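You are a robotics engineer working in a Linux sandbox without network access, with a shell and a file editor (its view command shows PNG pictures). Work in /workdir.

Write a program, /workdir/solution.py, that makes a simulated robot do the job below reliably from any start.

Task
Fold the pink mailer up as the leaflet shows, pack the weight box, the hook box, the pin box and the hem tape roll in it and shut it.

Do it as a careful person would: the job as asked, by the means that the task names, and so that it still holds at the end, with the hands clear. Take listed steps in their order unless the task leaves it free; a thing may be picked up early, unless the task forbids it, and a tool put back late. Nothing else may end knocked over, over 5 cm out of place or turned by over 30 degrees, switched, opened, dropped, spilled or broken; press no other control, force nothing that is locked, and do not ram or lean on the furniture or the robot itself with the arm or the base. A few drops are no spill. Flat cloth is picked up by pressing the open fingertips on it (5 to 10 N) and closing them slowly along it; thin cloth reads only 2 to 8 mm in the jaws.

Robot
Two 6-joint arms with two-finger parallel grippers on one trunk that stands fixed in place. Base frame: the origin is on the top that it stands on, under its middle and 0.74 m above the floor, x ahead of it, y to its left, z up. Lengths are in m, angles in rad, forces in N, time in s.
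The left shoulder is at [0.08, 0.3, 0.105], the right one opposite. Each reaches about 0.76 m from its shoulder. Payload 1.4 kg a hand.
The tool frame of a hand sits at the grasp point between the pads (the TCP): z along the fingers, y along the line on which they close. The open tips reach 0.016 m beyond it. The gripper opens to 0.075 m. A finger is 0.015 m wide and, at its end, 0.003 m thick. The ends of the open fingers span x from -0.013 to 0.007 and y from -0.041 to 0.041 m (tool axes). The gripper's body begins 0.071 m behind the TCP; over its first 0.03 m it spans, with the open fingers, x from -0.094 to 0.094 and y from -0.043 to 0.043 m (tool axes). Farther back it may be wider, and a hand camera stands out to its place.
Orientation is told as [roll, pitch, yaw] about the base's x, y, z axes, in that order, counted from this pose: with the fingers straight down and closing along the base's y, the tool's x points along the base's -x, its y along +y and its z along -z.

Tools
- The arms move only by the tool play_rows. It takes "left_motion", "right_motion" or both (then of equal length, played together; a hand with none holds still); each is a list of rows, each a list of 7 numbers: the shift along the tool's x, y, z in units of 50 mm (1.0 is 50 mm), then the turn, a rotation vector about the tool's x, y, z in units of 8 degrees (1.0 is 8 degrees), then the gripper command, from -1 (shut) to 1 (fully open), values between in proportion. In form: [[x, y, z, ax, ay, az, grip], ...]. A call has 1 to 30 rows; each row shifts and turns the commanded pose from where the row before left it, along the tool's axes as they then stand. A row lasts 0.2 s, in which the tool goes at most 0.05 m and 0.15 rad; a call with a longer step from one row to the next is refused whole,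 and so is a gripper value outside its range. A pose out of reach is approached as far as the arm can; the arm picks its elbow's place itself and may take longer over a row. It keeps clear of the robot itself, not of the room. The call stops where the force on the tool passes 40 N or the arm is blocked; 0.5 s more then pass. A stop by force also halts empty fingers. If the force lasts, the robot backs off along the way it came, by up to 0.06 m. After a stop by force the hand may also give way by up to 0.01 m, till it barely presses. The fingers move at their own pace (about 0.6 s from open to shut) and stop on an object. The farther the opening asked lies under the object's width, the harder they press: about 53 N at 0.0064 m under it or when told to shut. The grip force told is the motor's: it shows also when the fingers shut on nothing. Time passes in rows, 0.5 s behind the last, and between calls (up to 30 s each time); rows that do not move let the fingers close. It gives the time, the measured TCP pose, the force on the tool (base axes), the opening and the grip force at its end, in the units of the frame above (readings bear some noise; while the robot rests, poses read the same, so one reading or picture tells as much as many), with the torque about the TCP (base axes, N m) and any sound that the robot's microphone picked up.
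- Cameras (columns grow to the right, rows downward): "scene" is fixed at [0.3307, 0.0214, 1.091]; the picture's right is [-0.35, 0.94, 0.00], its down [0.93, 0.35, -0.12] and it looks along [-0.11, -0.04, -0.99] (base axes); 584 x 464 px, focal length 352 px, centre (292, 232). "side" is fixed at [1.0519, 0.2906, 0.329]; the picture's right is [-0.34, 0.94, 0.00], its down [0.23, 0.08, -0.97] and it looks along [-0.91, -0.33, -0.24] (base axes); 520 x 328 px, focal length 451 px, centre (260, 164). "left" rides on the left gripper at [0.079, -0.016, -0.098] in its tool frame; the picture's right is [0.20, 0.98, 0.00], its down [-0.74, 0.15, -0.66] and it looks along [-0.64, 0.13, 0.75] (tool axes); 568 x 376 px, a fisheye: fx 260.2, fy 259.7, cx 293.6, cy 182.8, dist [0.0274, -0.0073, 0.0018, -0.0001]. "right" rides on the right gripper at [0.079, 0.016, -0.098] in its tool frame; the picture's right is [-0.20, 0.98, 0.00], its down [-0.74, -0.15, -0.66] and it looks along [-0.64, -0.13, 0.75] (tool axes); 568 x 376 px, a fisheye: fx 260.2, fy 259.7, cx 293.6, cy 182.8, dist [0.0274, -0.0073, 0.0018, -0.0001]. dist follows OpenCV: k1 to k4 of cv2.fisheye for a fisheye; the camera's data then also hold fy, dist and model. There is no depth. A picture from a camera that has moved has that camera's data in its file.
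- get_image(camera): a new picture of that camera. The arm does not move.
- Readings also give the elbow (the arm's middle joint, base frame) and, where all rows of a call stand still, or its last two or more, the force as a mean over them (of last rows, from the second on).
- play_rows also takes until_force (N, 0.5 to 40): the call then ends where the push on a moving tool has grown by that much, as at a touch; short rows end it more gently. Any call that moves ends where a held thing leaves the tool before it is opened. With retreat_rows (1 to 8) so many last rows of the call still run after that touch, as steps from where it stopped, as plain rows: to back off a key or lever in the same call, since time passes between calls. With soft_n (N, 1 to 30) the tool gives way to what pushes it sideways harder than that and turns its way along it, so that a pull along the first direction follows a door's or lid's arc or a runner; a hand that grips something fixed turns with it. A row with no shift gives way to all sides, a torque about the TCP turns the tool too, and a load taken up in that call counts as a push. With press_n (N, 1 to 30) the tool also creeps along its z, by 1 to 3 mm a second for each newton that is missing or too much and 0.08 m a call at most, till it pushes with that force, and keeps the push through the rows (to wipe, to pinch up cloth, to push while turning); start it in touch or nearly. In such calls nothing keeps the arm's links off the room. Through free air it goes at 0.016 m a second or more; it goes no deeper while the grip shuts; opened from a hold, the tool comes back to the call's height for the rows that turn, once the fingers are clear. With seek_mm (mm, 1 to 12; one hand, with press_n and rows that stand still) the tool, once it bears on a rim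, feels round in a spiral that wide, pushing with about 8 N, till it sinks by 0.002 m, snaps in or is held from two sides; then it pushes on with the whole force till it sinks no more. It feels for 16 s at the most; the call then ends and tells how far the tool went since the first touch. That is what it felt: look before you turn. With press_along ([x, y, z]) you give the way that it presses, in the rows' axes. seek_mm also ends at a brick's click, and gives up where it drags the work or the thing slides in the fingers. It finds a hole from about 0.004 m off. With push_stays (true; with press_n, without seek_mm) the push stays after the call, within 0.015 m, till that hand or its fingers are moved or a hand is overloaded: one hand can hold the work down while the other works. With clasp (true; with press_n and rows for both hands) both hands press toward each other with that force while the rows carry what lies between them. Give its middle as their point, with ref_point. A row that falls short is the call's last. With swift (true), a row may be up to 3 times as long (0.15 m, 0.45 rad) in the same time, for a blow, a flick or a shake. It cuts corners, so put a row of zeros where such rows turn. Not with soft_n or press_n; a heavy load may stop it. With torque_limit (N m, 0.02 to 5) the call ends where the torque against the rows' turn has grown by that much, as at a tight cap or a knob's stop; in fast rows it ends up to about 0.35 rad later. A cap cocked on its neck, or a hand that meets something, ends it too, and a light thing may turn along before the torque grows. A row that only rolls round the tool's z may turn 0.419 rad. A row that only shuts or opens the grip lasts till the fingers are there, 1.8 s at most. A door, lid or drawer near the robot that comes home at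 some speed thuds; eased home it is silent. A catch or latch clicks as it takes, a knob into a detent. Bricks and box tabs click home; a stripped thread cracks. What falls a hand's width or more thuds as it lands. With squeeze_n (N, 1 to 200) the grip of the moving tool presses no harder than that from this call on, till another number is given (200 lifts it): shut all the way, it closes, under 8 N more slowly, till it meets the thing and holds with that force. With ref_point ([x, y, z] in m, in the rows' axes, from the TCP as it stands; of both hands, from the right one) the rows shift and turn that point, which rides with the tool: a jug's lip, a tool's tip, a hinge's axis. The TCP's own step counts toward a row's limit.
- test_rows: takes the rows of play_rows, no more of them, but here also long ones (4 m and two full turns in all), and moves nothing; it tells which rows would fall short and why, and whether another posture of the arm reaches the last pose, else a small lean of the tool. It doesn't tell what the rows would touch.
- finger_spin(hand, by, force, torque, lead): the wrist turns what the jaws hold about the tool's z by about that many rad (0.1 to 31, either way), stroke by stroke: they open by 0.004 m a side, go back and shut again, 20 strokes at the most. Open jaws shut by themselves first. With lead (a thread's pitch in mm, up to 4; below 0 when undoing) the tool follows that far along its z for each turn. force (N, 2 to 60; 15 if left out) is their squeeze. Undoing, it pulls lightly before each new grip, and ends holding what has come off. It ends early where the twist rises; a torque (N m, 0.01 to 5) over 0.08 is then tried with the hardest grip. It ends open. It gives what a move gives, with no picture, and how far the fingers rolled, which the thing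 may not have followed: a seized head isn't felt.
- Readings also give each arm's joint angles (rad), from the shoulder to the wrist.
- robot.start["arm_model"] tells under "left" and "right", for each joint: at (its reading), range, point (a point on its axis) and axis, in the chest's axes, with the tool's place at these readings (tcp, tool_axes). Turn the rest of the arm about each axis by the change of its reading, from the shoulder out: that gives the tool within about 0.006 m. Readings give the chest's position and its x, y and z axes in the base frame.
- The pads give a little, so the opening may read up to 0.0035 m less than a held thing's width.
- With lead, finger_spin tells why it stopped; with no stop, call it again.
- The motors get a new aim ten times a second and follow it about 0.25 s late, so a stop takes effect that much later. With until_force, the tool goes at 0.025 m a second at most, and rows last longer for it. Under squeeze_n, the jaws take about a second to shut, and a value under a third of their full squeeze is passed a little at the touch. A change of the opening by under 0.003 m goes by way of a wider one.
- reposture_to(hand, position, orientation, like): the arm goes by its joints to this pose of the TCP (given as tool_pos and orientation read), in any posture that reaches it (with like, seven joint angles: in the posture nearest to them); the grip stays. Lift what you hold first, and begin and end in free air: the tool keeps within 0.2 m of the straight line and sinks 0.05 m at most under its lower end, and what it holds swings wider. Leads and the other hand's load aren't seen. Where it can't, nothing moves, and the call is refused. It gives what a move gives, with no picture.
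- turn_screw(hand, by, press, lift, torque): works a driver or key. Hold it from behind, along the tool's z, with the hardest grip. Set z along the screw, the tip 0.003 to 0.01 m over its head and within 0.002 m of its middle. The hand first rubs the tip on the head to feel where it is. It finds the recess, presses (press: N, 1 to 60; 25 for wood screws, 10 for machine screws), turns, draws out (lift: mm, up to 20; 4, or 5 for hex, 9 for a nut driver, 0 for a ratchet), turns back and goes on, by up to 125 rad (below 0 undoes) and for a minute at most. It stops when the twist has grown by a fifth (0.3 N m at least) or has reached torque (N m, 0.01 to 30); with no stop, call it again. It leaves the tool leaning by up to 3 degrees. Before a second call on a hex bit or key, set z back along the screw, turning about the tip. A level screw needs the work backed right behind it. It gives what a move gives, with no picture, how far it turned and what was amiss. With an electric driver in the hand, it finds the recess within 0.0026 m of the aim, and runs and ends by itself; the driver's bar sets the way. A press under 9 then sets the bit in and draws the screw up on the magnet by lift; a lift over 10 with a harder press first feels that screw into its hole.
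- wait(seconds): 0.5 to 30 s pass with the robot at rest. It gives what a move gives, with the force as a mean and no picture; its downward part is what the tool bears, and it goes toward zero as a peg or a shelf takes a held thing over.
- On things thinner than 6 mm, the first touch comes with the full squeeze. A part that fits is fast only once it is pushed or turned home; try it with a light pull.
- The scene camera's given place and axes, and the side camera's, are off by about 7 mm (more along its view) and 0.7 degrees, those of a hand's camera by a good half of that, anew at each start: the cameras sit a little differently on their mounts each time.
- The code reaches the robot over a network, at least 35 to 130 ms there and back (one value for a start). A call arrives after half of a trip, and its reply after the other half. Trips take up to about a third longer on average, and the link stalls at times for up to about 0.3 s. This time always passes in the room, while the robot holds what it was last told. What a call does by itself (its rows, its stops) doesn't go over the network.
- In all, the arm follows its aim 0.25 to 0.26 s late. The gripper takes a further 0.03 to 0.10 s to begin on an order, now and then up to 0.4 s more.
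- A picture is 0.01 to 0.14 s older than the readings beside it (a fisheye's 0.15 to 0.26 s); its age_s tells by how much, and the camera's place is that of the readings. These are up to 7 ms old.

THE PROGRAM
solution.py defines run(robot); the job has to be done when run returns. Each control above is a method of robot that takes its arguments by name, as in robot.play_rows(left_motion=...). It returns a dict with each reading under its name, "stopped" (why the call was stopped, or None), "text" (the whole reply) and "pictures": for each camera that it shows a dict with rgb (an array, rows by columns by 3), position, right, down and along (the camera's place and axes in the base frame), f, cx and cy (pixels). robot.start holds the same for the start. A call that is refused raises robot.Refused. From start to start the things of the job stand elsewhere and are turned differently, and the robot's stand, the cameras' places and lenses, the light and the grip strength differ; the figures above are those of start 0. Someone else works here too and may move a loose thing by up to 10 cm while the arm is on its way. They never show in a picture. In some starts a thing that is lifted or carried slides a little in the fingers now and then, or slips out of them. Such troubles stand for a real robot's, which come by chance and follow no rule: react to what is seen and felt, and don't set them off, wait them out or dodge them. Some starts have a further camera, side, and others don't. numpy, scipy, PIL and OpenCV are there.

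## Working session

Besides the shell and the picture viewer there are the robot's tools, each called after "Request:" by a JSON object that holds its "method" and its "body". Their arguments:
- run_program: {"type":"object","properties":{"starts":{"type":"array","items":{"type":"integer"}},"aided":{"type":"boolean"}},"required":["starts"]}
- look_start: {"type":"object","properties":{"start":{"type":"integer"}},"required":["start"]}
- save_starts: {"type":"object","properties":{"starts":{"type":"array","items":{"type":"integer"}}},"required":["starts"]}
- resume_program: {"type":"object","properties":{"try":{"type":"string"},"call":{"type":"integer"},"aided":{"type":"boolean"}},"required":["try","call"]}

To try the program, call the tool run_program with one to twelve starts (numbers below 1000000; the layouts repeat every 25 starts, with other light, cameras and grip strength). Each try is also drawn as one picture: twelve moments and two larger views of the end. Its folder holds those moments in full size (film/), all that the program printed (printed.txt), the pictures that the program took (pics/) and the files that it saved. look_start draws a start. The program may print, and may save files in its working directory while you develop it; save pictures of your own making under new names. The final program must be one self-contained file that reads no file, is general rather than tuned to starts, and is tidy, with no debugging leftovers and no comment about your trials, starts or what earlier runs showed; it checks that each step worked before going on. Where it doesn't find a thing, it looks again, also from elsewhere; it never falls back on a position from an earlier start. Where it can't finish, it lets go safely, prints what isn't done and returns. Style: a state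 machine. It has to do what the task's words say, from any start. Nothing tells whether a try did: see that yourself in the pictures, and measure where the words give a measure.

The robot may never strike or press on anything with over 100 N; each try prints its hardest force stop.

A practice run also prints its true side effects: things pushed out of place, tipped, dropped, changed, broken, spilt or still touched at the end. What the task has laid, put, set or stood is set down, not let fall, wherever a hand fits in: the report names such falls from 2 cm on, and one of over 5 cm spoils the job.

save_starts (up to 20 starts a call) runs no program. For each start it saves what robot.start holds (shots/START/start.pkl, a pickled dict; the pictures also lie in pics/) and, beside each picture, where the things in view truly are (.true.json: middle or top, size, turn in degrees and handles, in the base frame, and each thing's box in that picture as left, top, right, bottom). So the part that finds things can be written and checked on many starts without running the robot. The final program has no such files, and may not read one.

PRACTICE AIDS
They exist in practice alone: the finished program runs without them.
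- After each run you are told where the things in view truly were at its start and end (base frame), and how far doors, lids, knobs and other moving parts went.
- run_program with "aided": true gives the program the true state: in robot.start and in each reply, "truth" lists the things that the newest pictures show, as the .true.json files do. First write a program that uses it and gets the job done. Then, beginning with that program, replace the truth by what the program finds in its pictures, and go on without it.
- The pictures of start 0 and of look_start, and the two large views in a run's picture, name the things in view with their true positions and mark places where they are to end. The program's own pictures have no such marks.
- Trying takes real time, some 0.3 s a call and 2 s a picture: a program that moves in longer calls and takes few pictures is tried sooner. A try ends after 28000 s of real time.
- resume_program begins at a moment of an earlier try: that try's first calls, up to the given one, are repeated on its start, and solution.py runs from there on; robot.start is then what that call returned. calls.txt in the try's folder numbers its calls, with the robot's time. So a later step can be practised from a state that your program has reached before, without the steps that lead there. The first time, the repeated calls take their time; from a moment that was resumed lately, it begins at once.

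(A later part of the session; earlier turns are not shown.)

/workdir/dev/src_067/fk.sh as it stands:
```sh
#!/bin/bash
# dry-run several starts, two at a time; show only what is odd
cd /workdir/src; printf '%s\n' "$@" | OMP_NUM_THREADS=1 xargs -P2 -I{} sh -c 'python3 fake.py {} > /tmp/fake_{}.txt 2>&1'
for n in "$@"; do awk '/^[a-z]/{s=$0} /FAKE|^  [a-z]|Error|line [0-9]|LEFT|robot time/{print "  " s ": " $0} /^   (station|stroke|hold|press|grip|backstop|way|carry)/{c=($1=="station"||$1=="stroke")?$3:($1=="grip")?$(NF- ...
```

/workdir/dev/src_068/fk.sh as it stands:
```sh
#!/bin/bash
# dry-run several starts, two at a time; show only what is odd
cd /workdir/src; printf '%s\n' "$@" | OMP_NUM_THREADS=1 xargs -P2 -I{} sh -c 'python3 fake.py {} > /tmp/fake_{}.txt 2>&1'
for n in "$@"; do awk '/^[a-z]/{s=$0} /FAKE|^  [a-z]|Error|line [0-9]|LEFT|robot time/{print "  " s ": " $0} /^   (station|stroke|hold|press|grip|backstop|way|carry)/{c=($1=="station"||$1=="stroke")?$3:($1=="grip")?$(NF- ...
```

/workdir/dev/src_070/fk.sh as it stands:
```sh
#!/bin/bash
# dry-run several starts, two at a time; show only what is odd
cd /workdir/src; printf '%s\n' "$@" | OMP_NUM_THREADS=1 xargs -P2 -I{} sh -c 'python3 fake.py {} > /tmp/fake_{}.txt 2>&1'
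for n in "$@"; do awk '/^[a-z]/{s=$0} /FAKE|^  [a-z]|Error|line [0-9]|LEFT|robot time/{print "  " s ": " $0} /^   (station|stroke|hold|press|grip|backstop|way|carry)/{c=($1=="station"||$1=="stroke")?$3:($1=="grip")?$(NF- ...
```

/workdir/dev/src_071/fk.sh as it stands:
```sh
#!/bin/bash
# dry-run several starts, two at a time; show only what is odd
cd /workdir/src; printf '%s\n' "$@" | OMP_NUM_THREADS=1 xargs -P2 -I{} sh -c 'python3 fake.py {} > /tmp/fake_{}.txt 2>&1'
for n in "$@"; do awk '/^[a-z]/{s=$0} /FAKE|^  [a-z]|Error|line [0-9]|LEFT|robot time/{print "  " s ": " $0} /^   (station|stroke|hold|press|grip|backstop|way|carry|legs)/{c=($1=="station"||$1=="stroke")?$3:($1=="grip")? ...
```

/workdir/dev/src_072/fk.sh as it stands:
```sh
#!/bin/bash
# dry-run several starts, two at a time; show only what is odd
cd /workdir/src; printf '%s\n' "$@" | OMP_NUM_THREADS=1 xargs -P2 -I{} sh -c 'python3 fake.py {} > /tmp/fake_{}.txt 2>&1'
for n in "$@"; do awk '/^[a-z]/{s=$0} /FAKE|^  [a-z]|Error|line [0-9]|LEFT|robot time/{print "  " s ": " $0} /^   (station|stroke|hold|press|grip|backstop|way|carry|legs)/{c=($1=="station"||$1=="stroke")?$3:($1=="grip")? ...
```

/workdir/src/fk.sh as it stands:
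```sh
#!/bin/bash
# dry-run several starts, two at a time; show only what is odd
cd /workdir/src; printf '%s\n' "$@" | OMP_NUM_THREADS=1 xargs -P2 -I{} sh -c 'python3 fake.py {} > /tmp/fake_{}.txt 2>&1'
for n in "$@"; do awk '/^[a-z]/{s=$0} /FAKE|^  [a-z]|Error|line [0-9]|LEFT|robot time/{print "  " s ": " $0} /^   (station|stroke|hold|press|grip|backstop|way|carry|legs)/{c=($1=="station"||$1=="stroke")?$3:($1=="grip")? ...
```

```bash
cd /workdir/src; ./fk.sh 8@9 11@9 16@9 9@9 4@9 0@9 | grep -v carry; for n in 8 11 16 9 4 0; do grep -h -B1 -A2 handle /tmp/fake_$n@9.txt | grep -v way | cut -c1-110; done
```

```text
 set the box between the arms: station 64 150 [255. -20.] 270 [26, 0, 0, 116]
 shut the lid: LEFT []
 shut the lid: 8@9 robot time 653 cpu 11.0 tests 0
 set the box between the arms: station 49 78 [255. 0.] 270 [27, 0, 0, 43]
 shut the lid: LEFT []
 shut the lid: 11@9 robot time 682 cpu 11.8 tests 0
 set the box between the arms: station 71 177 [235. -20.] 285 [28, 1, 0, 138]
 fold the tuck flap: stroke right 114 2 3 7 18 37 19 11 8 8 1 75>106 c82 | 75>
 shut the lid: LEFT []
 shut the lid: 16@9 robot time 650 cpu 11.8 tests 0
 set the box between the arms: station 59 134 [235. 20.] 285 [30, 1, 0, 93]
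 shut the lid: LEFT []
 shut the lid: 9@9 robot time 620 cpu 12.6 tests 0
 shut the lid: LEFT []
 shut the lid: 4@9 robot time 618 cpu 12.5 tests 0
 shut the lid: LEFT []
 shut the lid: 0@9 robot time 630 cpu 9.6 tests 0
   station 1 36 [255. -40.] 240 [0, 2, 5, 1, 20]
   handle [-60.0, 20.0, 40.0]
   legs 0.0 [('left', '30>90 c-90', [-94.0, 0.0, 32.0], 6)]
--
   station 64 150 [255. -20.] 270 [26, 0, 0, 116]
   handle [0.0, 20.0, 40.0]
   legs 0.0 [('left', '0>0 c-90', [-94.0, -25.0, 32.0], 4)]
   station 1 35 [255. -20.] 240 [0, 2, 5, 1, 20]
   handle [-60.0, 20.0, 40.0]
   legs 0.0 [('left', '0>0 c-90', [-94.0, -25.0, 32.0], 6)]
--
   station 49 78 [255.   0.] 270 [27, 0, 0, 43]
   handle [0.0, 20.0, 40.0]
   legs 0.0 [('left', '0>0 c-90', [-94.0, -25.0, 32.0], 4)]
   station 1 40 [235. -20.] 240 [0, 2, 5, 5, 20]
   handle [-60.0, 20.0, 40.0]
   legs 0.0 [('left', '0>0 c-90', [-94.0, -25.0, 32.0], 6)]
--
   station 71 177 [235. -20.] 285 [28, 1, 0, 138]
   handle [0.0, 20.0, 40.0]
   legs 0.0 [('left', '0>0 c-90', [-94.0, -25.0, 32.0], 5)]
   station 2 44 [215. -80.] 210 [2, 2, 5, 1, 20]
   handle [-60.0, inf, 40.0]
   legs 0.0 [('left', '30>90 c-90', [-94.0, -25.0, 32.0], 6)]
--
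   station 59 134 [235.  20.] 285 [30, 1, 0, 93]
   handle [0.0, 67.0, 40.0]
   legs 0.0 [('left', '0>0 c-90', [-94.0, -25.0, 32.0], 6)]
   station 1 35 [255. -20.] 240 [0, 2, 5, 1, 20]
   handle [-60.0, 20.0, 40.0]
   legs 0.0 [('left', '0>0 c-90', [-94.0, -25.0, 32.0], 6)]
--
   station 2 47 [275.   0.] 270 [27, 0, 0, 12]
   handle [0.0, 20.0, 40.0]
   legs 0.0 [('left', '0>0 c-90', [-94.0, -25.0, 32.0], 4)]
   station 1 35 [255. -20.] 240 [0, 2, 5, 1, 20]
   handle [-60.0, 20.0, 40.0]
   legs 0.0 [('left', '0>0 c-90', [-94.0, -25.0, 32.0], 6)]
--
   station 2 47 [275.   0.] 270 [27, 0, 0, 12]
   handle [0.0, 20.0, 40.0]
   legs 0.0 [('left', '0>0 c-90', [-94.0, -25.0, 32.0], 4)]
```

Request:
{"method": "run_program", "body": {"starts": [103,106,107,108,100,112,113,114,115,116,117,118], "aided": true}}

```text
start 103: the program ran to its end; ended at 859 s after 573 calls; force stops 0; side effects: none; picture: runs/073_start103/film.png
truly, at the start (base frame, m): pink mailer middle [0.092, -0.106, 0.002], turned 45.0 degrees; weight box middle [0.403, 0.23, 0.014], turned 103.0 degrees; pink mailer inside top [0.089, -0.103, 0.003], turned 45.0 degrees; hook box middle [0.387, 0.33, 0.015], turned 96.0 degrees; pin box middle [0.326, 0.217, 0.014], turned 101.0 degrees; hem tape roll middle [0.309, 0.318, 0.015], turned 99.0 degrees; notions order tray middle [0.356, 0.274, 0.005], turned 99.0 degrees; bobbin cover middle [0.481, 0.403, 0.018], turned 45.0 degrees; thread guide post middle [0.431, 0.445, 0.027], turned 45.0 degrees; bobbin case middle [0.544, 0.332, 0.007], turned 45.0 degrees; pin rack middle [0.484, 0.442, 0.009], turned 45.0 degrees; spool felt middle [0.528, 0.45, 0.015], turned 45.0 degrees; spool pin middle [0.481, 0.495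, 0.051], turned 45.0 degrees; wound bobbin middle [0.594, 0.382, 0.006], turned 45.0 degrees; hem guide middle [0.629, 0.31, 0.008], turned 45.0 degrees; pink mailer right front ear middle [0.247, -0.086, 0.002], turned to -0.0 degrees (shut 90.0, open 0.0)
truly, at the end (base frame, m): pink mailer middle [0.248, -0.003, 0.002], turned -91.0 degrees; weight box middle [0.282, 0.033, 0.012], turned 89.0 degrees; pink mailer inside top [0.252, -0.003, 0.003], turned -91.0 degrees; hook box middle [0.282, -0.043, 0.013], turned -91.0 degrees; pin box middle [0.224, 0.027, 0.012], turned 89.0 degrees; hem tape roll middle [0.222, -0.039, 0.013], turned 17.0 degrees; notions order tray middle [0.356, 0.274, 0.005], turned 99.0 degrees; thread guide post middle [0.431, 0.445, 0.027], turned 45.0 degrees; pink mailer right wall top middle [0.247, -0.098, 0.067], turned to 79.5 degrees (shut 90.0, open 0.0); bobbin cover middle [0.481, 0.403, 0.018], turned 45.0 degrees; pink mailer left wall top middle [0.249, 0.092, 0.067], turned to 79.9 degrees (shut 90.0, open 0.0); pink mailer right back ear middle [0.282, -0.098, 0.032], turned to 89.6 degrees (shut 90.0, open 0.0); pink mailer left back ear middle [0.284, 0.092, 0.032], turned to 89.6 degrees (shut 90.0, open 0.0); pink mailer right outer wall middle [0.247, -0.101, 0.034], turned to 89.7 degrees (shut 90.0, open 0.0); pink mailer right inner wall middle [0.247, -0.094, 0.036], turned to 99.8 degrees (shut 90.0, open 0.0); pink mailer right lid wing middle [0.247, -0.09, 0.04], turned to 90.4 degrees (shut 90.0, open 0.0)
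truly, parts that move: pink mailer right front ear turns from 90 (shut) to 0 (open) degrees: -0 at the start, -27.9 to 171 on the way, 89.6 at the end; pink mailer right outer wall turns from 90 (shut) to 0 (open) degrees: 0 at the start, 0 to 90.4 on the way, 89.7 at the end; pink mailer right wall top turns from 90 (shut) to 0 (open) degrees: 0 at the start, 0 to 98.7 on the way, 79.5 at the end; pink mailer right inner wall turns from 90 (shut) to 0 (open) degrees: 0 at the start, 0 to 110.6 on the way, 99.8 at the end; pink mailer right back ear turns from 90 (shut) to 0 (open) degrees: 0 at the start, -4.9 to 155.8 on the way, 89.6 at the end; pink mailer front wall turns from 90 (shut) to 0 (open) degrees: 0 at the start, -0.9 to 146.5 on the way, 86 at the end; pink mailer back wall turns from 90 (shut) to 0 (open) degrees: -0 at the start, -0.1 to 137.2 on the way, 91.2 at the end; pink mailer right lid wing turns from 90 (shut) to 0 (open) degrees: 0 at the start, 0 to 154 on the way, 90.4 at the end

start 106: the program ran to its end; ended at 550 s after 355 calls; force stops 0; side effects: none; picture: runs/073_start106/film.png
truly, at the start (base frame, m): pink mailer middle [0.163, -0.035, 0.002], turned 45.0 degrees; weight box middle [0.377, 0.382, 0.014], turned -78.0 degrees; pink mailer inside top [0.16, -0.033, 0.003], turned 45.0 degrees; hook box middle [0.391, 0.281, 0.015], turned -85.0 degrees; pin box middle [0.454, 0.393, 0.014], turned -80.0 degrees; hem tape roll middle [0.469, 0.292, 0.015], turned -82.0 degrees; notions order tray middle [0.422, 0.337, 0.005], turned -82.0 degrees; pink mailer right inner wall middle [0.306, 0.108, 0.002], turned to 0.0 degrees (shut 90.0, open 0.0); bobbin cover middle [0.552, 0.474, 0.018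], turned 45.0 degrees; thread guide post middle [0.502, 0.516, 0.027], turned 45.0 degrees; bobbin case middle [0.615, 0.403, 0.007], turned 45.0 degrees; pink mailer right wall top middle [0.281, 0.083, 0.002], turned to 0.0 degrees (shut 90.0, open 0.0); pink mailer front wall middle [0.231, -0.103, 0.002], turned to 0.0 degrees (shut 90.0, open 0.0); pin rack middle [0.555, 0.513, 0.009], turned 45.0 degrees; pink mailer left front ear middle [0.143, -0.19, 0.002], turned to -0.0 degrees (shut 90.0, open 0.0); pink mailer right outer wall middle [0.255, 0.057, 0.002], turned to 0.0 degrees (shut 90.0, open 0.0)
truly, at the end (base frame, m): pink mailer middle [0.257, -0.098, 0.002], turned -78.0 degrees; weight box middle [0.377, 0.382, 0.014], turned -78.0 degrees; pink mailer inside top [0.26, -0.097, 0.003], turned -78.0 degrees; hook box middle [0.391, 0.281, 0.015], turned -85.0 degrees; pin box middle [0.454, 0.393, 0.014], turned -80.0 degrees; hem tape roll middle [0.469, 0.292, 0.015], turned -82.0 degrees; pink mailer right lid wing middle [0.404, -0.18, 0.111], turned to 0.8 degrees (shut 90.0, open 0.0); pink mailer right back ear middle [0.323, -0.183, 0.04], turned to 84.7 degrees (shut 90.0, open 0.0); pink mailer right inner wall middle [0.299, -0.295, 0.002], turned to -0.0 degrees (shut 90.0, open 0.0); pink mailer right wall top middle [0.292, -0.261, 0.002], turned to -0.0 degrees (shut 90.0, open 0.0); pink mailer right front ear middle [0.241, -0.199, 0.034], turned to 88.1 degrees (shut 90.0, open 0.0); pink mailer right outer wall middle [0.284, -0.226, 0.002], turned to 0.3 degrees (shut 90.0, open 0.0); notions order tray middle [0.422, 0.337, 0.005], turned -82.0 degrees; pink mailer lid middle [0.38, -0.071, 0.11], turned to -22.1 degrees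 (shut 90.0, open 0.0); pink mailer tuck flap middle [0.439, -0.058, 0.178], turned to -1.1 degrees (shut 90.0, open 0.0); pink mailer left lid wing middle [0.357, 0.038, 0.111], turned to 0.4 degrees (shut 90.0, open 0.0)
truly, parts that move: pink mailer right inner wall turns from 90 (shut) to 0 (open) degrees: 0 at the start, 0 to 0 on the way, -0 at the end; pink mailer right wall top turns from 90 (shut) to 0 (open) degrees: 0 at the start, 0 to 0 on the way, -0 at the end; pink mailer front wall turns from 90 (shut) to 0 (open) degrees: 0 at the start, 0 to 158.8 on the way, 87.1 at the end; pink mailer left front ear turns from 90 (shut) to 0 (open) degrees: -0 at the start, -70.9 to 157.9 on the way, 89.2 at the end; pink mailer right outer wall turns from 90 (shut) to 0 (open) degrees: 0 at the start, 0 to 2.4 on the way, 0.3 at the end; pink mailer back wall turns from 90 (shut) to 0 (open) degrees: -0 at the start, -0.1 to 136 on the way, 71 at the end; pink mailer left outer wall turns from 90 (shut) to 0 (open) degrees: 0 at the start, -0.1 to 91.5 on the way, 29.7 at the end; pink mailer right front ear turns from 90 (shut) to 0 (open) degrees: -0 at the start, -70.9 to 163.8 on the way, 88.1 at the end

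start 107: the program ran to its end; ended at 806 s after 491 calls; force stops 0; side effects: none; picture: runs/073_start107/film.png
truly, at the start (base frame, m): pink mailer middle [0.233, 0.035, 0.002], turned 45.0 degrees; weight box middle [0.317, 0.442, 0.014], turned -54.0 degrees; pink mailer inside top [0.231, 0.038, 0.003], turned 45.0 degrees; hook box middle [0.371, 0.355, 0.015], turned -61.0 degrees; pin box middle [0.384, 0.483, 0.014], turned -56.0 degrees; hem tape roll middle [0.438, 0.397, 0.015], turned -58.0 degrees; pink mailer left front ear middle [0.213, -0.119, 0.002], turned to -0.0 degrees (shut 90.0, open 0.0); leaflet middle [-0.06, 0.479, 0.133], turned 51.0 degrees; notions order tray middle [0.377, 0.419, 0.005], turned -58.0 degrees; pink mailer front wall middle [0.301, -0.033, 0.002], turned to 0.0 degrees (shut 90.0, open 0.0); pink mailer left outer wall middle [0.141, -0.057, 0.002], turned to 0.0 degrees (shut 90.0, open 0.0); pink mailer right front ear middle [0.388, 0.055, 0.002], turned to -0.0 degrees (shut 90.0, open 0.0); pink mailer left wall top middle [0.115, -0.083, 0.002], turned to 0.0 degrees (shut 90.0, open 0.0); pink mailer left inner wall middle [0.09, -0.108, 0.002], turned to 0.0 degrees (shut 90.0, open 0.0); thread guide post middle [0.573, 0.587, 0.027], turned 45.0 degrees; pink mailer right lid wing middle [0.176, 0.25, 0.002], turned to 0.0 degrees (shut 90.0, open 0.0)
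truly, at the end (base frame, m): pink mailer middle [0.233, 0.004, 0.002], turned -91.0 degrees; weight box middle [0.266, 0.043, 0.012], turned -90.0 degrees; pink mailer inside top [0.237, 0.004, 0.003], turned -91.0 degrees; hook box middle [0.265, -0.042, 0.013], turned -96.0 degrees; pin box middle [0.209, 0.037, 0.012], turned -90.0 degrees; hem tape roll middle [0.207, -0.032, 0.013], turned -141.0 degrees; notions order tray middle [0.377, 0.419, 0.005], turned -58.0 degrees; pink mailer left wall top middle [0.236, 0.099, 0.067], turned to 81.1 degrees (shut 90.0, open 0.0); pink mailer right wall top middle [0.231, -0.091, 0.067], turned to 80.5 degrees (shut 90.0, open 0.0); pink mailer left back ear middle [0.271, 0.098, 0.033], turned to 89.6 degrees (shut 90.0, open 0.0); pink mailer right back ear middle [0.266, -0.092, 0.033], turned to 89.6 degrees (shut 90.0, open 0.0); pink mailer left outer wall middle [0.236, 0.102, 0.034], turned to 89.6 degrees (shut 90.0, open 0.0); pink mailer left lid wing middle [0.237, 0.091, 0.04], turned to 89.1 degrees (shut 90.0, open 0.0); pink mailer left inner wall middle [0.235, 0.095, 0.036], turned to 98.2 degrees (shut 90.0, open 0.0); pink mailer right outer wall middle [0.231, -0.095, 0.034], turned to 89.6 degrees (shut 90.0, open 0.0); pink mailer right lid wing middle [0.233, -0.083, 0.04], turned to 89.1 degrees (shut 90.0, open 0.0)
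truly, parts that move: pink mailer left front ear turns from 90 (shut) to 0 (open) degrees: -0 at the start, -35.6 to 157 on the way, 89.5 at the end; pink mailer front wall turns from 90 (shut) to 0 (open) degrees: 0 at the start, -0.2 to 148.9 on the way, 85.8 at the end; pink mailer left outer wall turns from 90 (shut) to 0 (open) degrees: 0 at the start, -0.1 to 90.4 on the way, 89.6 at the end; pink mailer right front ear turns from 90 (shut) to 0 (open) degrees: -0 at the start, -35.6 to 162 on the way, 89.5 at the end; pink mailer left wall top turns from 90 (shut) to 0 (open) degrees: 0 at the start, 0 to 98.8 on the way, 81.1 at the end; pink mailer left inner wall turns from 90 (shut) to 0 (open) degrees: 0 at the start, 0 to 111.1 on the way, 98.2 at the end; pink mailer right lid wing turns from 90 (shut) to 0 (open) degrees: 0 at the start, 0 to 148.5 on the way, 89.1 at the end; pink mailer right outer wall turns from 90 (shut) to 0 (open) degrees: 0 at the start, -0.1 to 90.4 on the way, 89.6 at the end

start 108: the program ran to its end; ended at 643 s after 433 calls; force stops 0; side effects: none; picture: runs/073_start108/film.png
truly, at the start (base frame, m): pink mailer middle [0.127, -0.141, 0.002], turned 45.0 degrees; weight box middle [0.388, 0.194, 0.014], turned 149.0 degrees; pink mailer inside top [0.124, -0.139, 0.003], turned 45.0 degrees; hook box middle [0.304, 0.253, 0.015], turned 142.0 degrees; pin box middle [0.343, 0.13, 0.014], turned 147.0 degrees; hem tape roll middle [0.259, 0.188, 0.015], turned 145.0 degrees; thread guide post middle [0.467, 0.41, 0.027], turned 45.0 degrees; notions order tray middle [0.324, 0.191, 0.005], turned 145.0 degrees; bobbin cover middle [0.516, 0.368, 0.018], turned 45.0 degrees; pin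 rack middle [0.52, 0.407, 0.009], turned 45.0 degrees; bobbin case middle [0.58, 0.297, 0.007], turned 45.0 degrees; spool pin middle [0.516, 0.46, 0.051], turned 45.0 degrees; spool felt middle [0.563, 0.414, 0.015], turned 45.0 degrees; pink mailer right front ear middle [0.282, -0.121, 0.002], turned to -0.0 degrees (shut 90.0, open 0.0); pink mailer front wall middle [0.195, -0.209, 0.002], turned to 0.0 degrees (shut 90.0, open 0.0); wound bobbin middle [0.629, 0.346, 0.006], turned 45.0 degrees
truly, at the end (base frame, m): pink mailer middle [0.281, -0.028, 0.002], turned -106.0 degrees; weight box middle [0.323, 0.0, 0.012], turned 73.0 degrees; pink mailer inside top [0.285, -0.029, 0.003], turned -106.0 degrees; hook box middle [0.299, -0.083, 0.013], turned 68.0 degrees; pin box middle [0.266, 0.008, 0.012], turned 74.0 degrees; hem tape roll middle [0.245, -0.057, 0.013], turned -114.0 degrees; pink mailer right lid wing middle [0.355, -0.165, 0.115], turned to 1.1 degrees (shut 90.0, open 0.0); notions order tray middle [0.324, 0.191, 0.005], turned 145.0 degrees; pink mailer right wall top middle [0.255, -0.119, 0.067], turned to 80.2 degrees (shut 90.0, open 0.0); pink mailer right back ear middle [0.29, -0.129, 0.034], turned to 89.6 degrees (shut 90.0, open 0.0); pink mailer tuck flap middle [0.443, -0.075, 0.182], turned to -0.7 degrees (shut 90.0, open 0.0); thread guide post middle [0.467, 0.41, 0.027], turned 45.0 degrees; pink mailer right outer wall middle [0.254, -0.122, 0.034], turned to 89.6 degrees (shut 90.0, open 0.0); pink mailer left wall top middle [0.308, 0.064, 0.067], turned to 79.3 degrees (shut 90.0, open 0.0); pink mailer lid middle [0.385, -0.058, 0.114], turned to -38.1 degrees (shut 90.0, open 0.0); pink mailer right inner wall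 middle [0.256, -0.115, 0.036], turned to 99.1 degrees (shut 90.0, open 0.0)
truly, parts that move: pink mailer right front ear turns from 90 (shut) to 0 (open) degrees: -0 at the start, -71.6 to 159.4 on the way, 89.5 at the end; pink mailer front wall turns from 90 (shut) to 0 (open) degrees: 0 at the start, 0 to 159 on the way, 86.2 at the end; pink mailer right outer wall turns from 90 (shut) to 0 (open) degrees: 0 at the start, 0 to 90.4 on the way, 89.6 at the end; pink mailer right back ear turns from 90 (shut) to 0 (open) degrees: 0 at the start, 0 to 144.7 on the way, 89.6 at the end; pink mailer right wall top turns from 90 (shut) to 0 (open) degrees: 0 at the start, 0 to 99.2 on the way, 80.2 at the end; pink mailer right inner wall turns from 90 (shut) to 0 (open) degrees: 0 at the start, 0 to 111.8 on the way, 99.1 at the end; pink mailer back wall turns from 90 (shut) to 0 (open) degrees: -0 at the start, -0.2 to 132.1 on the way, 87 at the end; pink mailer right lid wing turns from 90 (shut) to 0 (open) degrees: 0 at the start, 0 to 1.4 on the way, 1.1 at the end

start 100: the program ran to its end; ended at 826 s after 559 calls; force stops 0; side effects: goods tray was pushed out of place; picture: runs/073_start100/film.png
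truly, at the start (base frame, m): pink mailer middle [0.092, -0.106, 0.002], turned 45.0 degrees; weight box middle [0.339, 0.238, 0.014], turned -42.0 degrees; pink mailer inside top [0.089, -0.103, 0.003], turned 45.0 degrees; hook box middle [0.41, 0.164, 0.015], turned -49.0 degrees; pin box middle [0.395, 0.292, 0.014], turned -44.0 degrees; hem tape roll middle [0.466, 0.219, 0.015], turned -46.0 degrees; notions order tray middle [0.402, 0.228, 0.005], turned -46.0 degrees; bobbin cover middle [0.481, 0.403, 0.018], turned 45.0 degrees; thread guide post middle [0.431, 0.445, 0.027], turned 45.0 degrees; bobbin case middle [0.544, 0.332, 0.007], turned 45.0 degrees; pin rack middle [0.484, 0.442, 0.009], turned 45.0 degrees; spool felt middle [0.528, 0.45, 0.015], turned 45.0 degrees; spool pin middle [0.481, 0.495, 0.051], turned 45.0 degrees; wound bobbin middle [0.594, 0.382, 0.006], turned 45.0 degrees; hem guide middle [0.629, 0.31, 0.008], turned 45.0 degrees; pink mailer right front ear middle [0.247, -0.086, 0.002], turned to -0.0 degrees (shut 90.0, open 0.0)
truly, at the end (base frame, m): pink mailer middle [0.226, 0.002, 0.002], turned -91.0 degrees; weight box middle [0.261, 0.039, 0.012], turned -92.0 degrees; pink mailer inside top [0.23, 0.002, 0.003], turned -91.0 degrees; hook box middle [0.257, -0.045, 0.013], turned -96.0 degrees; pin box middle [0.204, 0.033, 0.012], turned -91.0 degrees; hem tape roll middle [0.2, -0.035, 0.013], turned 180.0 degrees; notions order tray middle [0.304, 0.326, 0.005], turned -97.0 degrees; thread guide post middle [0.431, 0.445, 0.027], turned 45.0 degrees; pink mailer left wall top middle [0.228, 0.097, 0.067], turned to 80.8 degrees (shut 90.0, open 0.0); bobbin cover middle [0.481, 0.403, 0.018], turned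 45.0 degrees; pink mailer right wall top middle [0.225, -0.093, 0.067], turned to 79.6 degrees (shut 90.0, open 0.0); pink mailer left back ear middle [0.262, 0.097, 0.032], turned to 89.6 degrees (shut 90.0, open 0.0); pink mailer left outer wall middle [0.228, 0.101, 0.034], turned to 89.6 degrees (shut 90.0, open 0.0); pink mailer right outer wall middle [0.225, -0.096, 0.034], turned to 89.7 degrees (shut 90.0, open 0.0); pink mailer left inner wall middle [0.228, 0.094, 0.036], turned to 98.5 degrees (shut 90.0, open 0.0); pink mailer left lid wing middle [0.228, 0.09, 0.04], turned to 89.1 degrees (shut 90.0, open 0.0)
truly, parts that move: pink mailer right front ear turns from 90 (shut) to 0 (open) degrees: -0 at the start, -54.5 to 164.7 on the way, 89.6 at the end; pink mailer right outer wall turns from 90 (shut) to 0 (open) degrees: 0 at the start, -0.1 to 90.4 on the way, 89.7 at the end; pink mailer right wall top turns from 90 (shut) to 0 (open) degrees: 0 at the start, 0 to 98.6 on the way, 79.6 at the end; pink mailer right inner wall turns from 90 (shut) to 0 (open) degrees: 0 at the start, 0 to 109.3 on the way, 99.7 at the end; pink mailer right back ear turns from 90 (shut) to 0 (open) degrees: 0 at the start, -9.4 to 152.4 on the way, 89.6 at the end; pink mailer front wall turns from 90 (shut) to 0 (open) degrees: 0 at the start, -0.3 to 153.9 on the way, 86.2 at the end; pink mailer back wall turns from 90 (shut) to 0 (open) degrees: -0 at the start, -0.3 to 139.4 on the way, 91.2 at the end; pink mailer right lid wing turns from 90 (shut) to 0 (open) degrees: 0 at the start, 0 to 157.7 on the way, 89.4 at the end

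start 112: the program ran to its end; ended at 830 s after 567 calls; force stops 0; side effects: none; picture: runs/073_start112/film.png
truly, at the start (base frame, m): pink mailer middle [0.092, -0.106, 0.002], turned 45.0 degrees; weight box middle [0.457, 0.24, 0.014], turned 177.0 degrees; pink mailer inside top [0.089, -0.103, 0.003], turned 45.0 degrees; hook box middle [0.356, 0.252, 0.015], turned 170.0 degrees; pin box middle [0.448, 0.162, 0.014], turned 175.0 degrees; hem tape roll middle [0.346, 0.174, 0.015], turned 173.0 degrees; notions order tray middle [0.402, 0.207, 0.005], turned 173.0 degrees; bobbin cover middle [0.481, 0.403, 0.018], turned 45.0 degrees; thread guide post middle [0.431, 0.445, 0.027], turned 45.0 degrees; bobbin case middle [0.544, 0.332, 0.007], turned 45.0 degrees; pin rack middle [0.484, 0.442, 0.009], turned 45.0 degrees; spool felt middle [0.528, 0.45, 0.015], turned 45.0 degrees; spool pin middle [0.481, 0.495, 0.051], turned 45.0 degrees; wound bobbin middle [0.594, 0.382, 0.006], turned 45.0 degrees; hem guide middle [0.629, 0.31, 0.008], turned 45.0 degrees; pink mailer right front ear middle [0.247, -0.086, 0.002], turned to -0.0 degrees (shut 90.0, open 0.0)
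truly, at the end (base frame, m): pink mailer middle [0.239, 0.001, 0.002], turned -91.0 degrees; weight box middle [0.263, 0.036, 0.012], turned 88.0 degrees; pink mailer inside top [0.243, 0.001, 0.003], turned -91.0 degrees; hook box middle [0.266, -0.048, 0.013], turned 74.0 degrees; pin box middle [0.219, 0.033, 0.012], turned -92.0 degrees; hem tape roll middle [0.206, -0.036, 0.013], turned 159.0 degrees; notions order tray middle [0.398, 0.216, 0.005], turned 169.0 degrees; thread guide post middle [0.431, 0.445, 0.027], turned 45.0 degrees; pink mailer right wall top middle [0.238, -0.094, 0.067], turned to 81.1 degrees (shut 90.0, open 0.0); pink mailer left wall top middle [0.241, 0.096, 0.067], turned to 78.2 degrees (shut 90.0, open 0.0); bobbin cover middle [0.481, 0.403, 0.018], turned 45.0 degrees; pink mailer right back ear middle [0.272, -0.095, 0.032], turned to 89.6 degrees (shut 90.0, open 0.0); pink mailer left back ear middle [0.275, 0.095, 0.032], turned to 89.6 degrees (shut 90.0, open 0.0); pink mailer right outer wall middle [0.238, -0.098, 0.034], turned to 89.6 degrees (shut 90.0, open 0.0); pink mailer left outer wall middle [0.241, 0.099, 0.034], turned to 89.7 degrees (shut 90.0, open 0.0); pink mailer right inner wall middle [0.238, -0.09, 0.036], turned to 98.2 degrees (shut 90.0, open 0.0)
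truly, parts that move: pink mailer right front ear turns from 90 (shut) to 0 (open) degrees: -0 at the start, -51.5 to 161.2 on the way, 89.6 at the end; pink mailer right outer wall turns from 90 (shut) to 0 (open) degrees: 0 at the start, 0 to 90.4 on the way, 89.6 at the end; pink mailer right wall top turns from 90 (shut) to 0 (open) degrees: 0 at the start, 0 to 99 on the way, 81.1 at the end; pink mailer right inner wall turns from 90 (shut) to 0 (open) degrees: 0 at the start, 0 to 108.9 on the way, 98.2 at the end; pink mailer right back ear turns from 90 (shut) to 0 (open) degrees: 0 at the start, -6.4 to 150.8 on the way, 89.6 at the end; pink mailer front wall turns from 90 (shut) to 0 (open) degrees: 0 at the start, -2.5 to 153 on the way, 85.9 at the end; pink mailer back wall turns from 90 (shut) to 0 (open) degrees: -0 at the start, -0.6 to 138 on the way, 91.2 at the end; pink mailer right lid wing turns from 90 (shut) to 0 (open) degrees: 0 at the start, 0 to 151.1 on the way, 89.1 at the end

start 113: the program ran to its end; ended at 806 s after 521 calls; force stops 0; side effects: none; picture: runs/073_start113/film.png
truly, at the start (base frame, m): pink mailer middle [0.163, -0.035, 0.002], turned 45.0 degrees; weight box middle [0.433, 0.262, 0.014], turned 128.0 degrees; pink mailer inside top [0.16, -0.033, 0.003], turned 45.0 degrees; hook box middle [0.376, 0.347, 0.015], turned 121.0 degrees; pin box middle [0.368, 0.219, 0.014], turned 126.0 degrees; hem tape roll middle [0.31, 0.303, 0.015], turned 124.0 degrees; notions order tray middle [0.372, 0.283, 0.005], turned 124.0 degrees; pink mailer right inner wall middle [0.306, 0.108, 0.002], turned to 0.0 degrees (shut 90.0, open 0.0); bobbin cover middle [0.552, 0.474, 0.018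], turned 45.0 degrees; thread guide post middle [0.502, 0.516, 0.027], turned 45.0 degrees; pink mailer right wall top middle [0.281, 0.083, 0.002], turned to 0.0 degrees (shut 90.0, open 0.0); bobbin case middle [0.615, 0.403, 0.007], turned 45.0 degrees; pink mailer front wall middle [0.231, -0.103, 0.002], turned to 0.0 degrees (shut 90.0, open 0.0); pin rack middle [0.555, 0.513, 0.009], turned 45.0 degrees; pink mailer right outer wall middle [0.255, 0.057, 0.002], turned to 0.0 degrees (shut 90.0, open 0.0); pink mailer right back ear middle [0.183, 0.119, 0.002], turned to 0.0 degrees (shut 90.0, open 0.0)
truly, at the end (base frame, m): pink mailer middle [0.215, -0.001, 0.002], turned -88.0 degrees; weight box middle [0.25, 0.035, 0.012], turned 92.0 degrees; pink mailer inside top [0.219, -0.001, 0.003], turned -88.0 degrees; hook box middle [0.251, -0.047, 0.013], turned 90.0 degrees; pin box middle [0.19, 0.028, 0.012], turned 91.0 degrees; hem tape roll middle [0.186, -0.041, 0.013], turned 43.0 degrees; notions order tray middle [0.372, 0.283, 0.005], turned 124.0 degrees; pink mailer right wall top middle [0.217, -0.097, 0.067], turned to 79.3 degrees (shut 90.0, open 0.0); pink mailer left wall top middle [0.212, 0.094, 0.067], turned to 79.9 degrees (shut 90.0, open 0.0); pink mailer right back ear middle [0.252, -0.096, 0.032], turned to 89.6 degrees (shut 90.0, open 0.0); pink mailer left back ear middle [0.247, 0.095, 0.032], turned to 89.6 degrees (shut 90.0, open 0.0); pink mailer right outer wall middle [0.217, -0.1, 0.034], turned to 89.7 degrees (shut 90.0, open 0.0); pink mailer right inner wall middle [0.217, -0.093, 0.036], turned to 99.9 degrees (shut 90.0, open 0.0); pink mailer right lid wing middle [0.217, -0.089, 0.04], turned to 89.1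 degrees (shut 90.0, open 0.0); pink mailer left outer wall middle [0.212, 0.097, 0.034], turned to 89.7 degrees (shut 90.0, open 0.0); pink mailer left inner wall middle [0.212, 0.09, 0.036], turned to 99.3 degrees (shut 90.0, open 0.0)
truly, parts that move: pink mailer right inner wall turns from 90 (shut) to 0 (open) degrees: 0 at the start, 0 to 111.2 on the way, 99.9 at the end; pink mailer right wall top turns from 90 (shut) to 0 (open) degrees: 0 at the start, 0 to 98.4 on the way, 79.3 at the end; pink mailer front wall turns from 90 (shut) to 0 (open) degrees: 0 at the start, 0 to 153.1 on the way, 86.1 at the end; pink mailer right outer wall turns from 90 (shut) to 0 (open) degrees: 0 at the start, 0 to 90.4 on the way, 89.7 at the end; pink mailer right back ear turns from 90 (shut) to 0 (open) degrees: 0 at the start, -5.4 to 150.6 on the way, 89.6 at the end; pink mailer back wall turns from 90 (shut) to 0 (open) degrees: -0 at the start, -0.1 to 137.5 on the way, 91.2 at the end; pink mailer left outer wall turns from 90 (shut) to 0 (open) degrees: 0 at the start, -0.1 to 90.5 on the way, 89.7 at the end; pink mailer right front ear turns from 90 (shut) to 0 (open) degrees: -0 at the start, -51.1 to 167.4 on the way, 89.6 at the end

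start 114: the program ran to its end; ended at 799 s after 507 calls; force stops 0; side effects: none; picture: runs/073_start114/film.png
truly, at the start (base frame, m): pink mailer middle [0.233, 0.035, 0.002], turned 45.0 degrees; weight box middle [0.362, 0.36, 0.014], turned 24.0 degrees; pink mailer inside top [0.231, 0.038, 0.003], turned 45.0 degrees; hook box middle [0.458, 0.394, 0.015], turned 17.0 degrees; pin box middle [0.335, 0.433, 0.014], turned 22.0 degrees; hem tape roll middle [0.431, 0.469, 0.015], turned 20.0 degrees; leaflet middle [-0.046, 0.476, 0.133], turned 50.0 degrees; pink mailer left front ear middle [0.213, -0.119, 0.002], turned to -0.0 degrees (shut 90.0, open 0.0); pink mailer front wall middle [0.301, -0.033, 0.002], turned to 0.0 degrees (shut 90.0, open 0.0); notions order tray middle [0.396, 0.414, 0.005], turned 20.0 degrees; pink mailer left outer wall middle [0.141, -0.057, 0.002], turned to 0.0 degrees (shut 90.0, open 0.0); pink mailer right front ear middle [0.388, 0.055, 0.002], turned to -0.0 degrees (shut 90.0, open 0.0); pink mailer left wall top middle [0.115, -0.083, 0.002], turned to 0.0 degrees (shut 90.0, open 0.0); pink mailer left inner wall middle [0.09, -0.108, 0.002], turned to 0.0 degrees (shut 90.0, open 0.0); thread guide post middle [0.573, 0.587, 0.027], turned 45.0 degrees; pink mailer right lid wing middle [0.176, 0.25, 0.002], turned to 0.0 degrees (shut 90.0, open 0.0)
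truly, at the end (base frame, m): pink mailer middle [0.234, -0.008, 0.002], turned -88.0 degrees; weight box middle [0.263, 0.035, 0.012], turned -80.0 degrees; pink mailer inside top [0.238, -0.007, 0.003], turned -88.0 degrees; hook box middle [0.266, -0.052, 0.013], turned -90.0 degrees; pin box middle [0.202, 0.024, 0.012], turned -87.0 degrees; hem tape roll middle [0.207, -0.045, 0.013], turned -58.0 degrees; notions order tray middle [0.396, 0.414, 0.005], turned 20.0 degrees; pink mailer right wall top middle [0.238, -0.103, 0.067], turned to 80.1 degrees (shut 90.0, open 0.0); pink mailer right back ear middle [0.272, -0.101, 0.032], turned to 89.6 degrees (shut 90.0, open 0.0); pink mailer left wall top middle [0.23, 0.088, 0.067], turned to 80.7 degrees (shut 90.0, open 0.0); pink mailer right outer wall middle [0.238, -0.106, 0.034], turned to 89.7 degrees (shut 90.0, open 0.0); pink mailer right inner wall middle [0.238, -0.099, 0.036], turned to 99.2 degrees (shut 90.0, open 0.0); pink mailer right lid wing middle [0.237, -0.095, 0.04], turned to 89.1 degrees (shut 90.0, open 0.0); pink mailer left back ear middle [0.265, 0.089, 0.032], turned to 89.6 degrees (shut 90.0, open 0.0); pink mailer left outer wall middle [0.23, 0.091, 0.034], turned to 89.6 degrees (shut 90.0, open 0.0); pink mailer right front ear middle [0.2, -0.104, 0.035], turned to 89.6 degrees (shut 90.0, open 0.0)
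truly, parts that move: pink mailer left front ear turns from 90 (shut) to 0 (open) degrees: -0 at the start, -72.4 to 158.4 on the way, 89.5 at the end; pink mailer front wall turns from 90 (shut) to 0 (open) degrees: 0 at the start, 0 to 159.3 on the way, 86 at the end; pink mailer left outer wall turns from 90 (shut) to 0 (open) degrees: 0 at the start, 0 to 90.4 on the way, 89.6 at the end; pink mailer right front ear turns from 90 (shut) to 0 (open) degrees: -0 at the start, -110.1 to 167.9 on the way, 89.6 at the end; pink mailer left wall top turns from 90 (shut) to 0 (open) degrees: 0 at the start, 0 to 98.6 on the way, 80.7 at the end; pink mailer left inner wall turns from 90 (shut) to 0 (open) degrees: 0 at the start, 0 to 111 on the way, 98.7 at the end; pink mailer right lid wing turns from 90 (shut) to 0 (open) degrees: 0 at the start, 0 to 146.1 on the way, 89.1 at the end; pink mailer right outer wall turns from 90 (shut) to 0 (open) degrees: 0 at the start, 0 to 90.6 on the way, 89.7 at the end

start 115: the program ran to its end; ended at 572 s after 366 calls; force stops 2, the hardest at 40 N; side effects: none; picture: runs/073_start115/film.png
truly, at the start (base frame, m): pink mailer middle [0.163, -0.035, 0.002], turned 45.0 degrees; weight box middle [0.32, 0.342, 0.014], turned -31.0 degrees; pink mailer inside top [0.16, -0.033, 0.003], turned 45.0 degrees; hook box middle [0.403, 0.283, 0.015], turned -38.0 degrees; pin box middle [0.364, 0.405, 0.014], turned -33.0 degrees; hem tape roll middle [0.448, 0.348, 0.015], turned -35.0 degrees; notions order tray middle [0.384, 0.344, 0.005], turned -35.0 degrees; pink mailer right inner wall middle [0.306, 0.108, 0.002], turned to 0.0 degrees (shut 90.0, open 0.0); bobbin cover middle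 [0.552, 0.474, 0.018], turned 45.0 degrees; thread guide post middle [0.502, 0.516, 0.027], turned 45.0 degrees; pink mailer right wall top middle [0.281, 0.083, 0.002], turned to 0.0 degrees (shut 90.0, open 0.0); bobbin case middle [0.615, 0.403, 0.007], turned 45.0 degrees; pink mailer front wall middle [0.231, -0.103, 0.002], turned to 0.0 degrees (shut 90.0, open 0.0); pin rack middle [0.555, 0.513, 0.009], turned 45.0 degrees; pink mailer right back ear middle [0.183, 0.119, 0.002], turned to 0.0 degrees (shut 90.0, open 0.0); pink mailer right outer wall middle [0.255, 0.057, 0.002], turned to 0.0 degrees (shut 90.0, open 0.0)
truly, at the end (base frame, m): pink mailer middle [0.295, -0.065, 0.002], turned -90.0 degrees; weight box middle [0.32, 0.342, 0.014], turned -31.0 degrees; pink mailer inside top [0.299, -0.065, 0.003], turned -90.0 degrees; hook box middle [0.403, 0.283, 0.015], turned -38.0 degrees; pin box middle [0.364, 0.405, 0.014], turned -33.0 degrees; hem tape roll middle [0.448, 0.348, 0.015], turned -35.0 degrees; pink mailer right lid wing middle [0.416, -0.175, 0.114], turned to 0.6 degrees (shut 90.0, open 0.0); pink mailer right inner wall middle [0.296, -0.267, 0.002], turned to -0.0 degrees (shut 90.0, open 0.0); pink mailer right back ear middle [0.34, -0.162, 0.039], turned to 83.6 degrees (shut 90.0, open 0.0); pink mailer right wall top middle [0.296, -0.232, 0.002], turned to -0.0 degrees (shut 90.0, open 0.0); notions order tray middle [0.384, 0.344, 0.005], turned -35.0 degrees; pink mailer right front ear middle [0.25, -0.161, 0.04], turned to 86.9 degrees (shut 90.0, open 0.0); pink mailer right outer wall middle [0.295, -0.196, 0.002], turned to 0.2 degrees (shut 90.0, open 0.0); pink mailer left inner wall middle [0.293, 0.132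, 0.022], turned to -0.5 degrees (shut 90.0, open 0.0); pink mailer lid middle [0.415, -0.064, 0.113], turned to -22.2 degrees (shut 90.0, open 0.0); pink mailer tuck flap middle [0.472, -0.064, 0.185], turned to -1.1 degrees (shut 90.0, open 0.0)
truly, parts that move: pink mailer right inner wall turns from 90 (shut) to 0 (open) degrees: 0 at the start, 0 to 0 on the way, -0 at the end; pink mailer right wall top turns from 90 (shut) to 0 (open) degrees: 0 at the start, 0 to 0 on the way, -0 at the end; pink mailer front wall turns from 90 (shut) to 0 (open) degrees: 0 at the start, 0 to 158.2 on the way, 73.6 at the end; pink mailer right back ear turns from 90 (shut) to 0 (open) degrees: 0 at the start, -5.1 to 151.5 on the way, 83.6 at the end; pink mailer right outer wall turns from 90 (shut) to 0 (open) degrees: 0 at the start, -0.1 to 4 on the way, 0.2 at the end; pink mailer back wall turns from 90 (shut) to 0 (open) degrees: -0 at the start, -0 to 137.3 on the way, 74.1 at the end; pink mailer left outer wall turns from 90 (shut) to 0 (open) degrees: 0 at the start, 0 to 2.2 on the way, 0.7 at the end; pink mailer left front ear turns from 90 (shut) to 0 (open) degrees: -0 at the start, -68.5 to 11.9 on the way, -3.6 at the end

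start 116: the program ran to its end; ended at 949 s after 617 calls; force stops 0; side effects: none; picture: runs/073_start116/film.png
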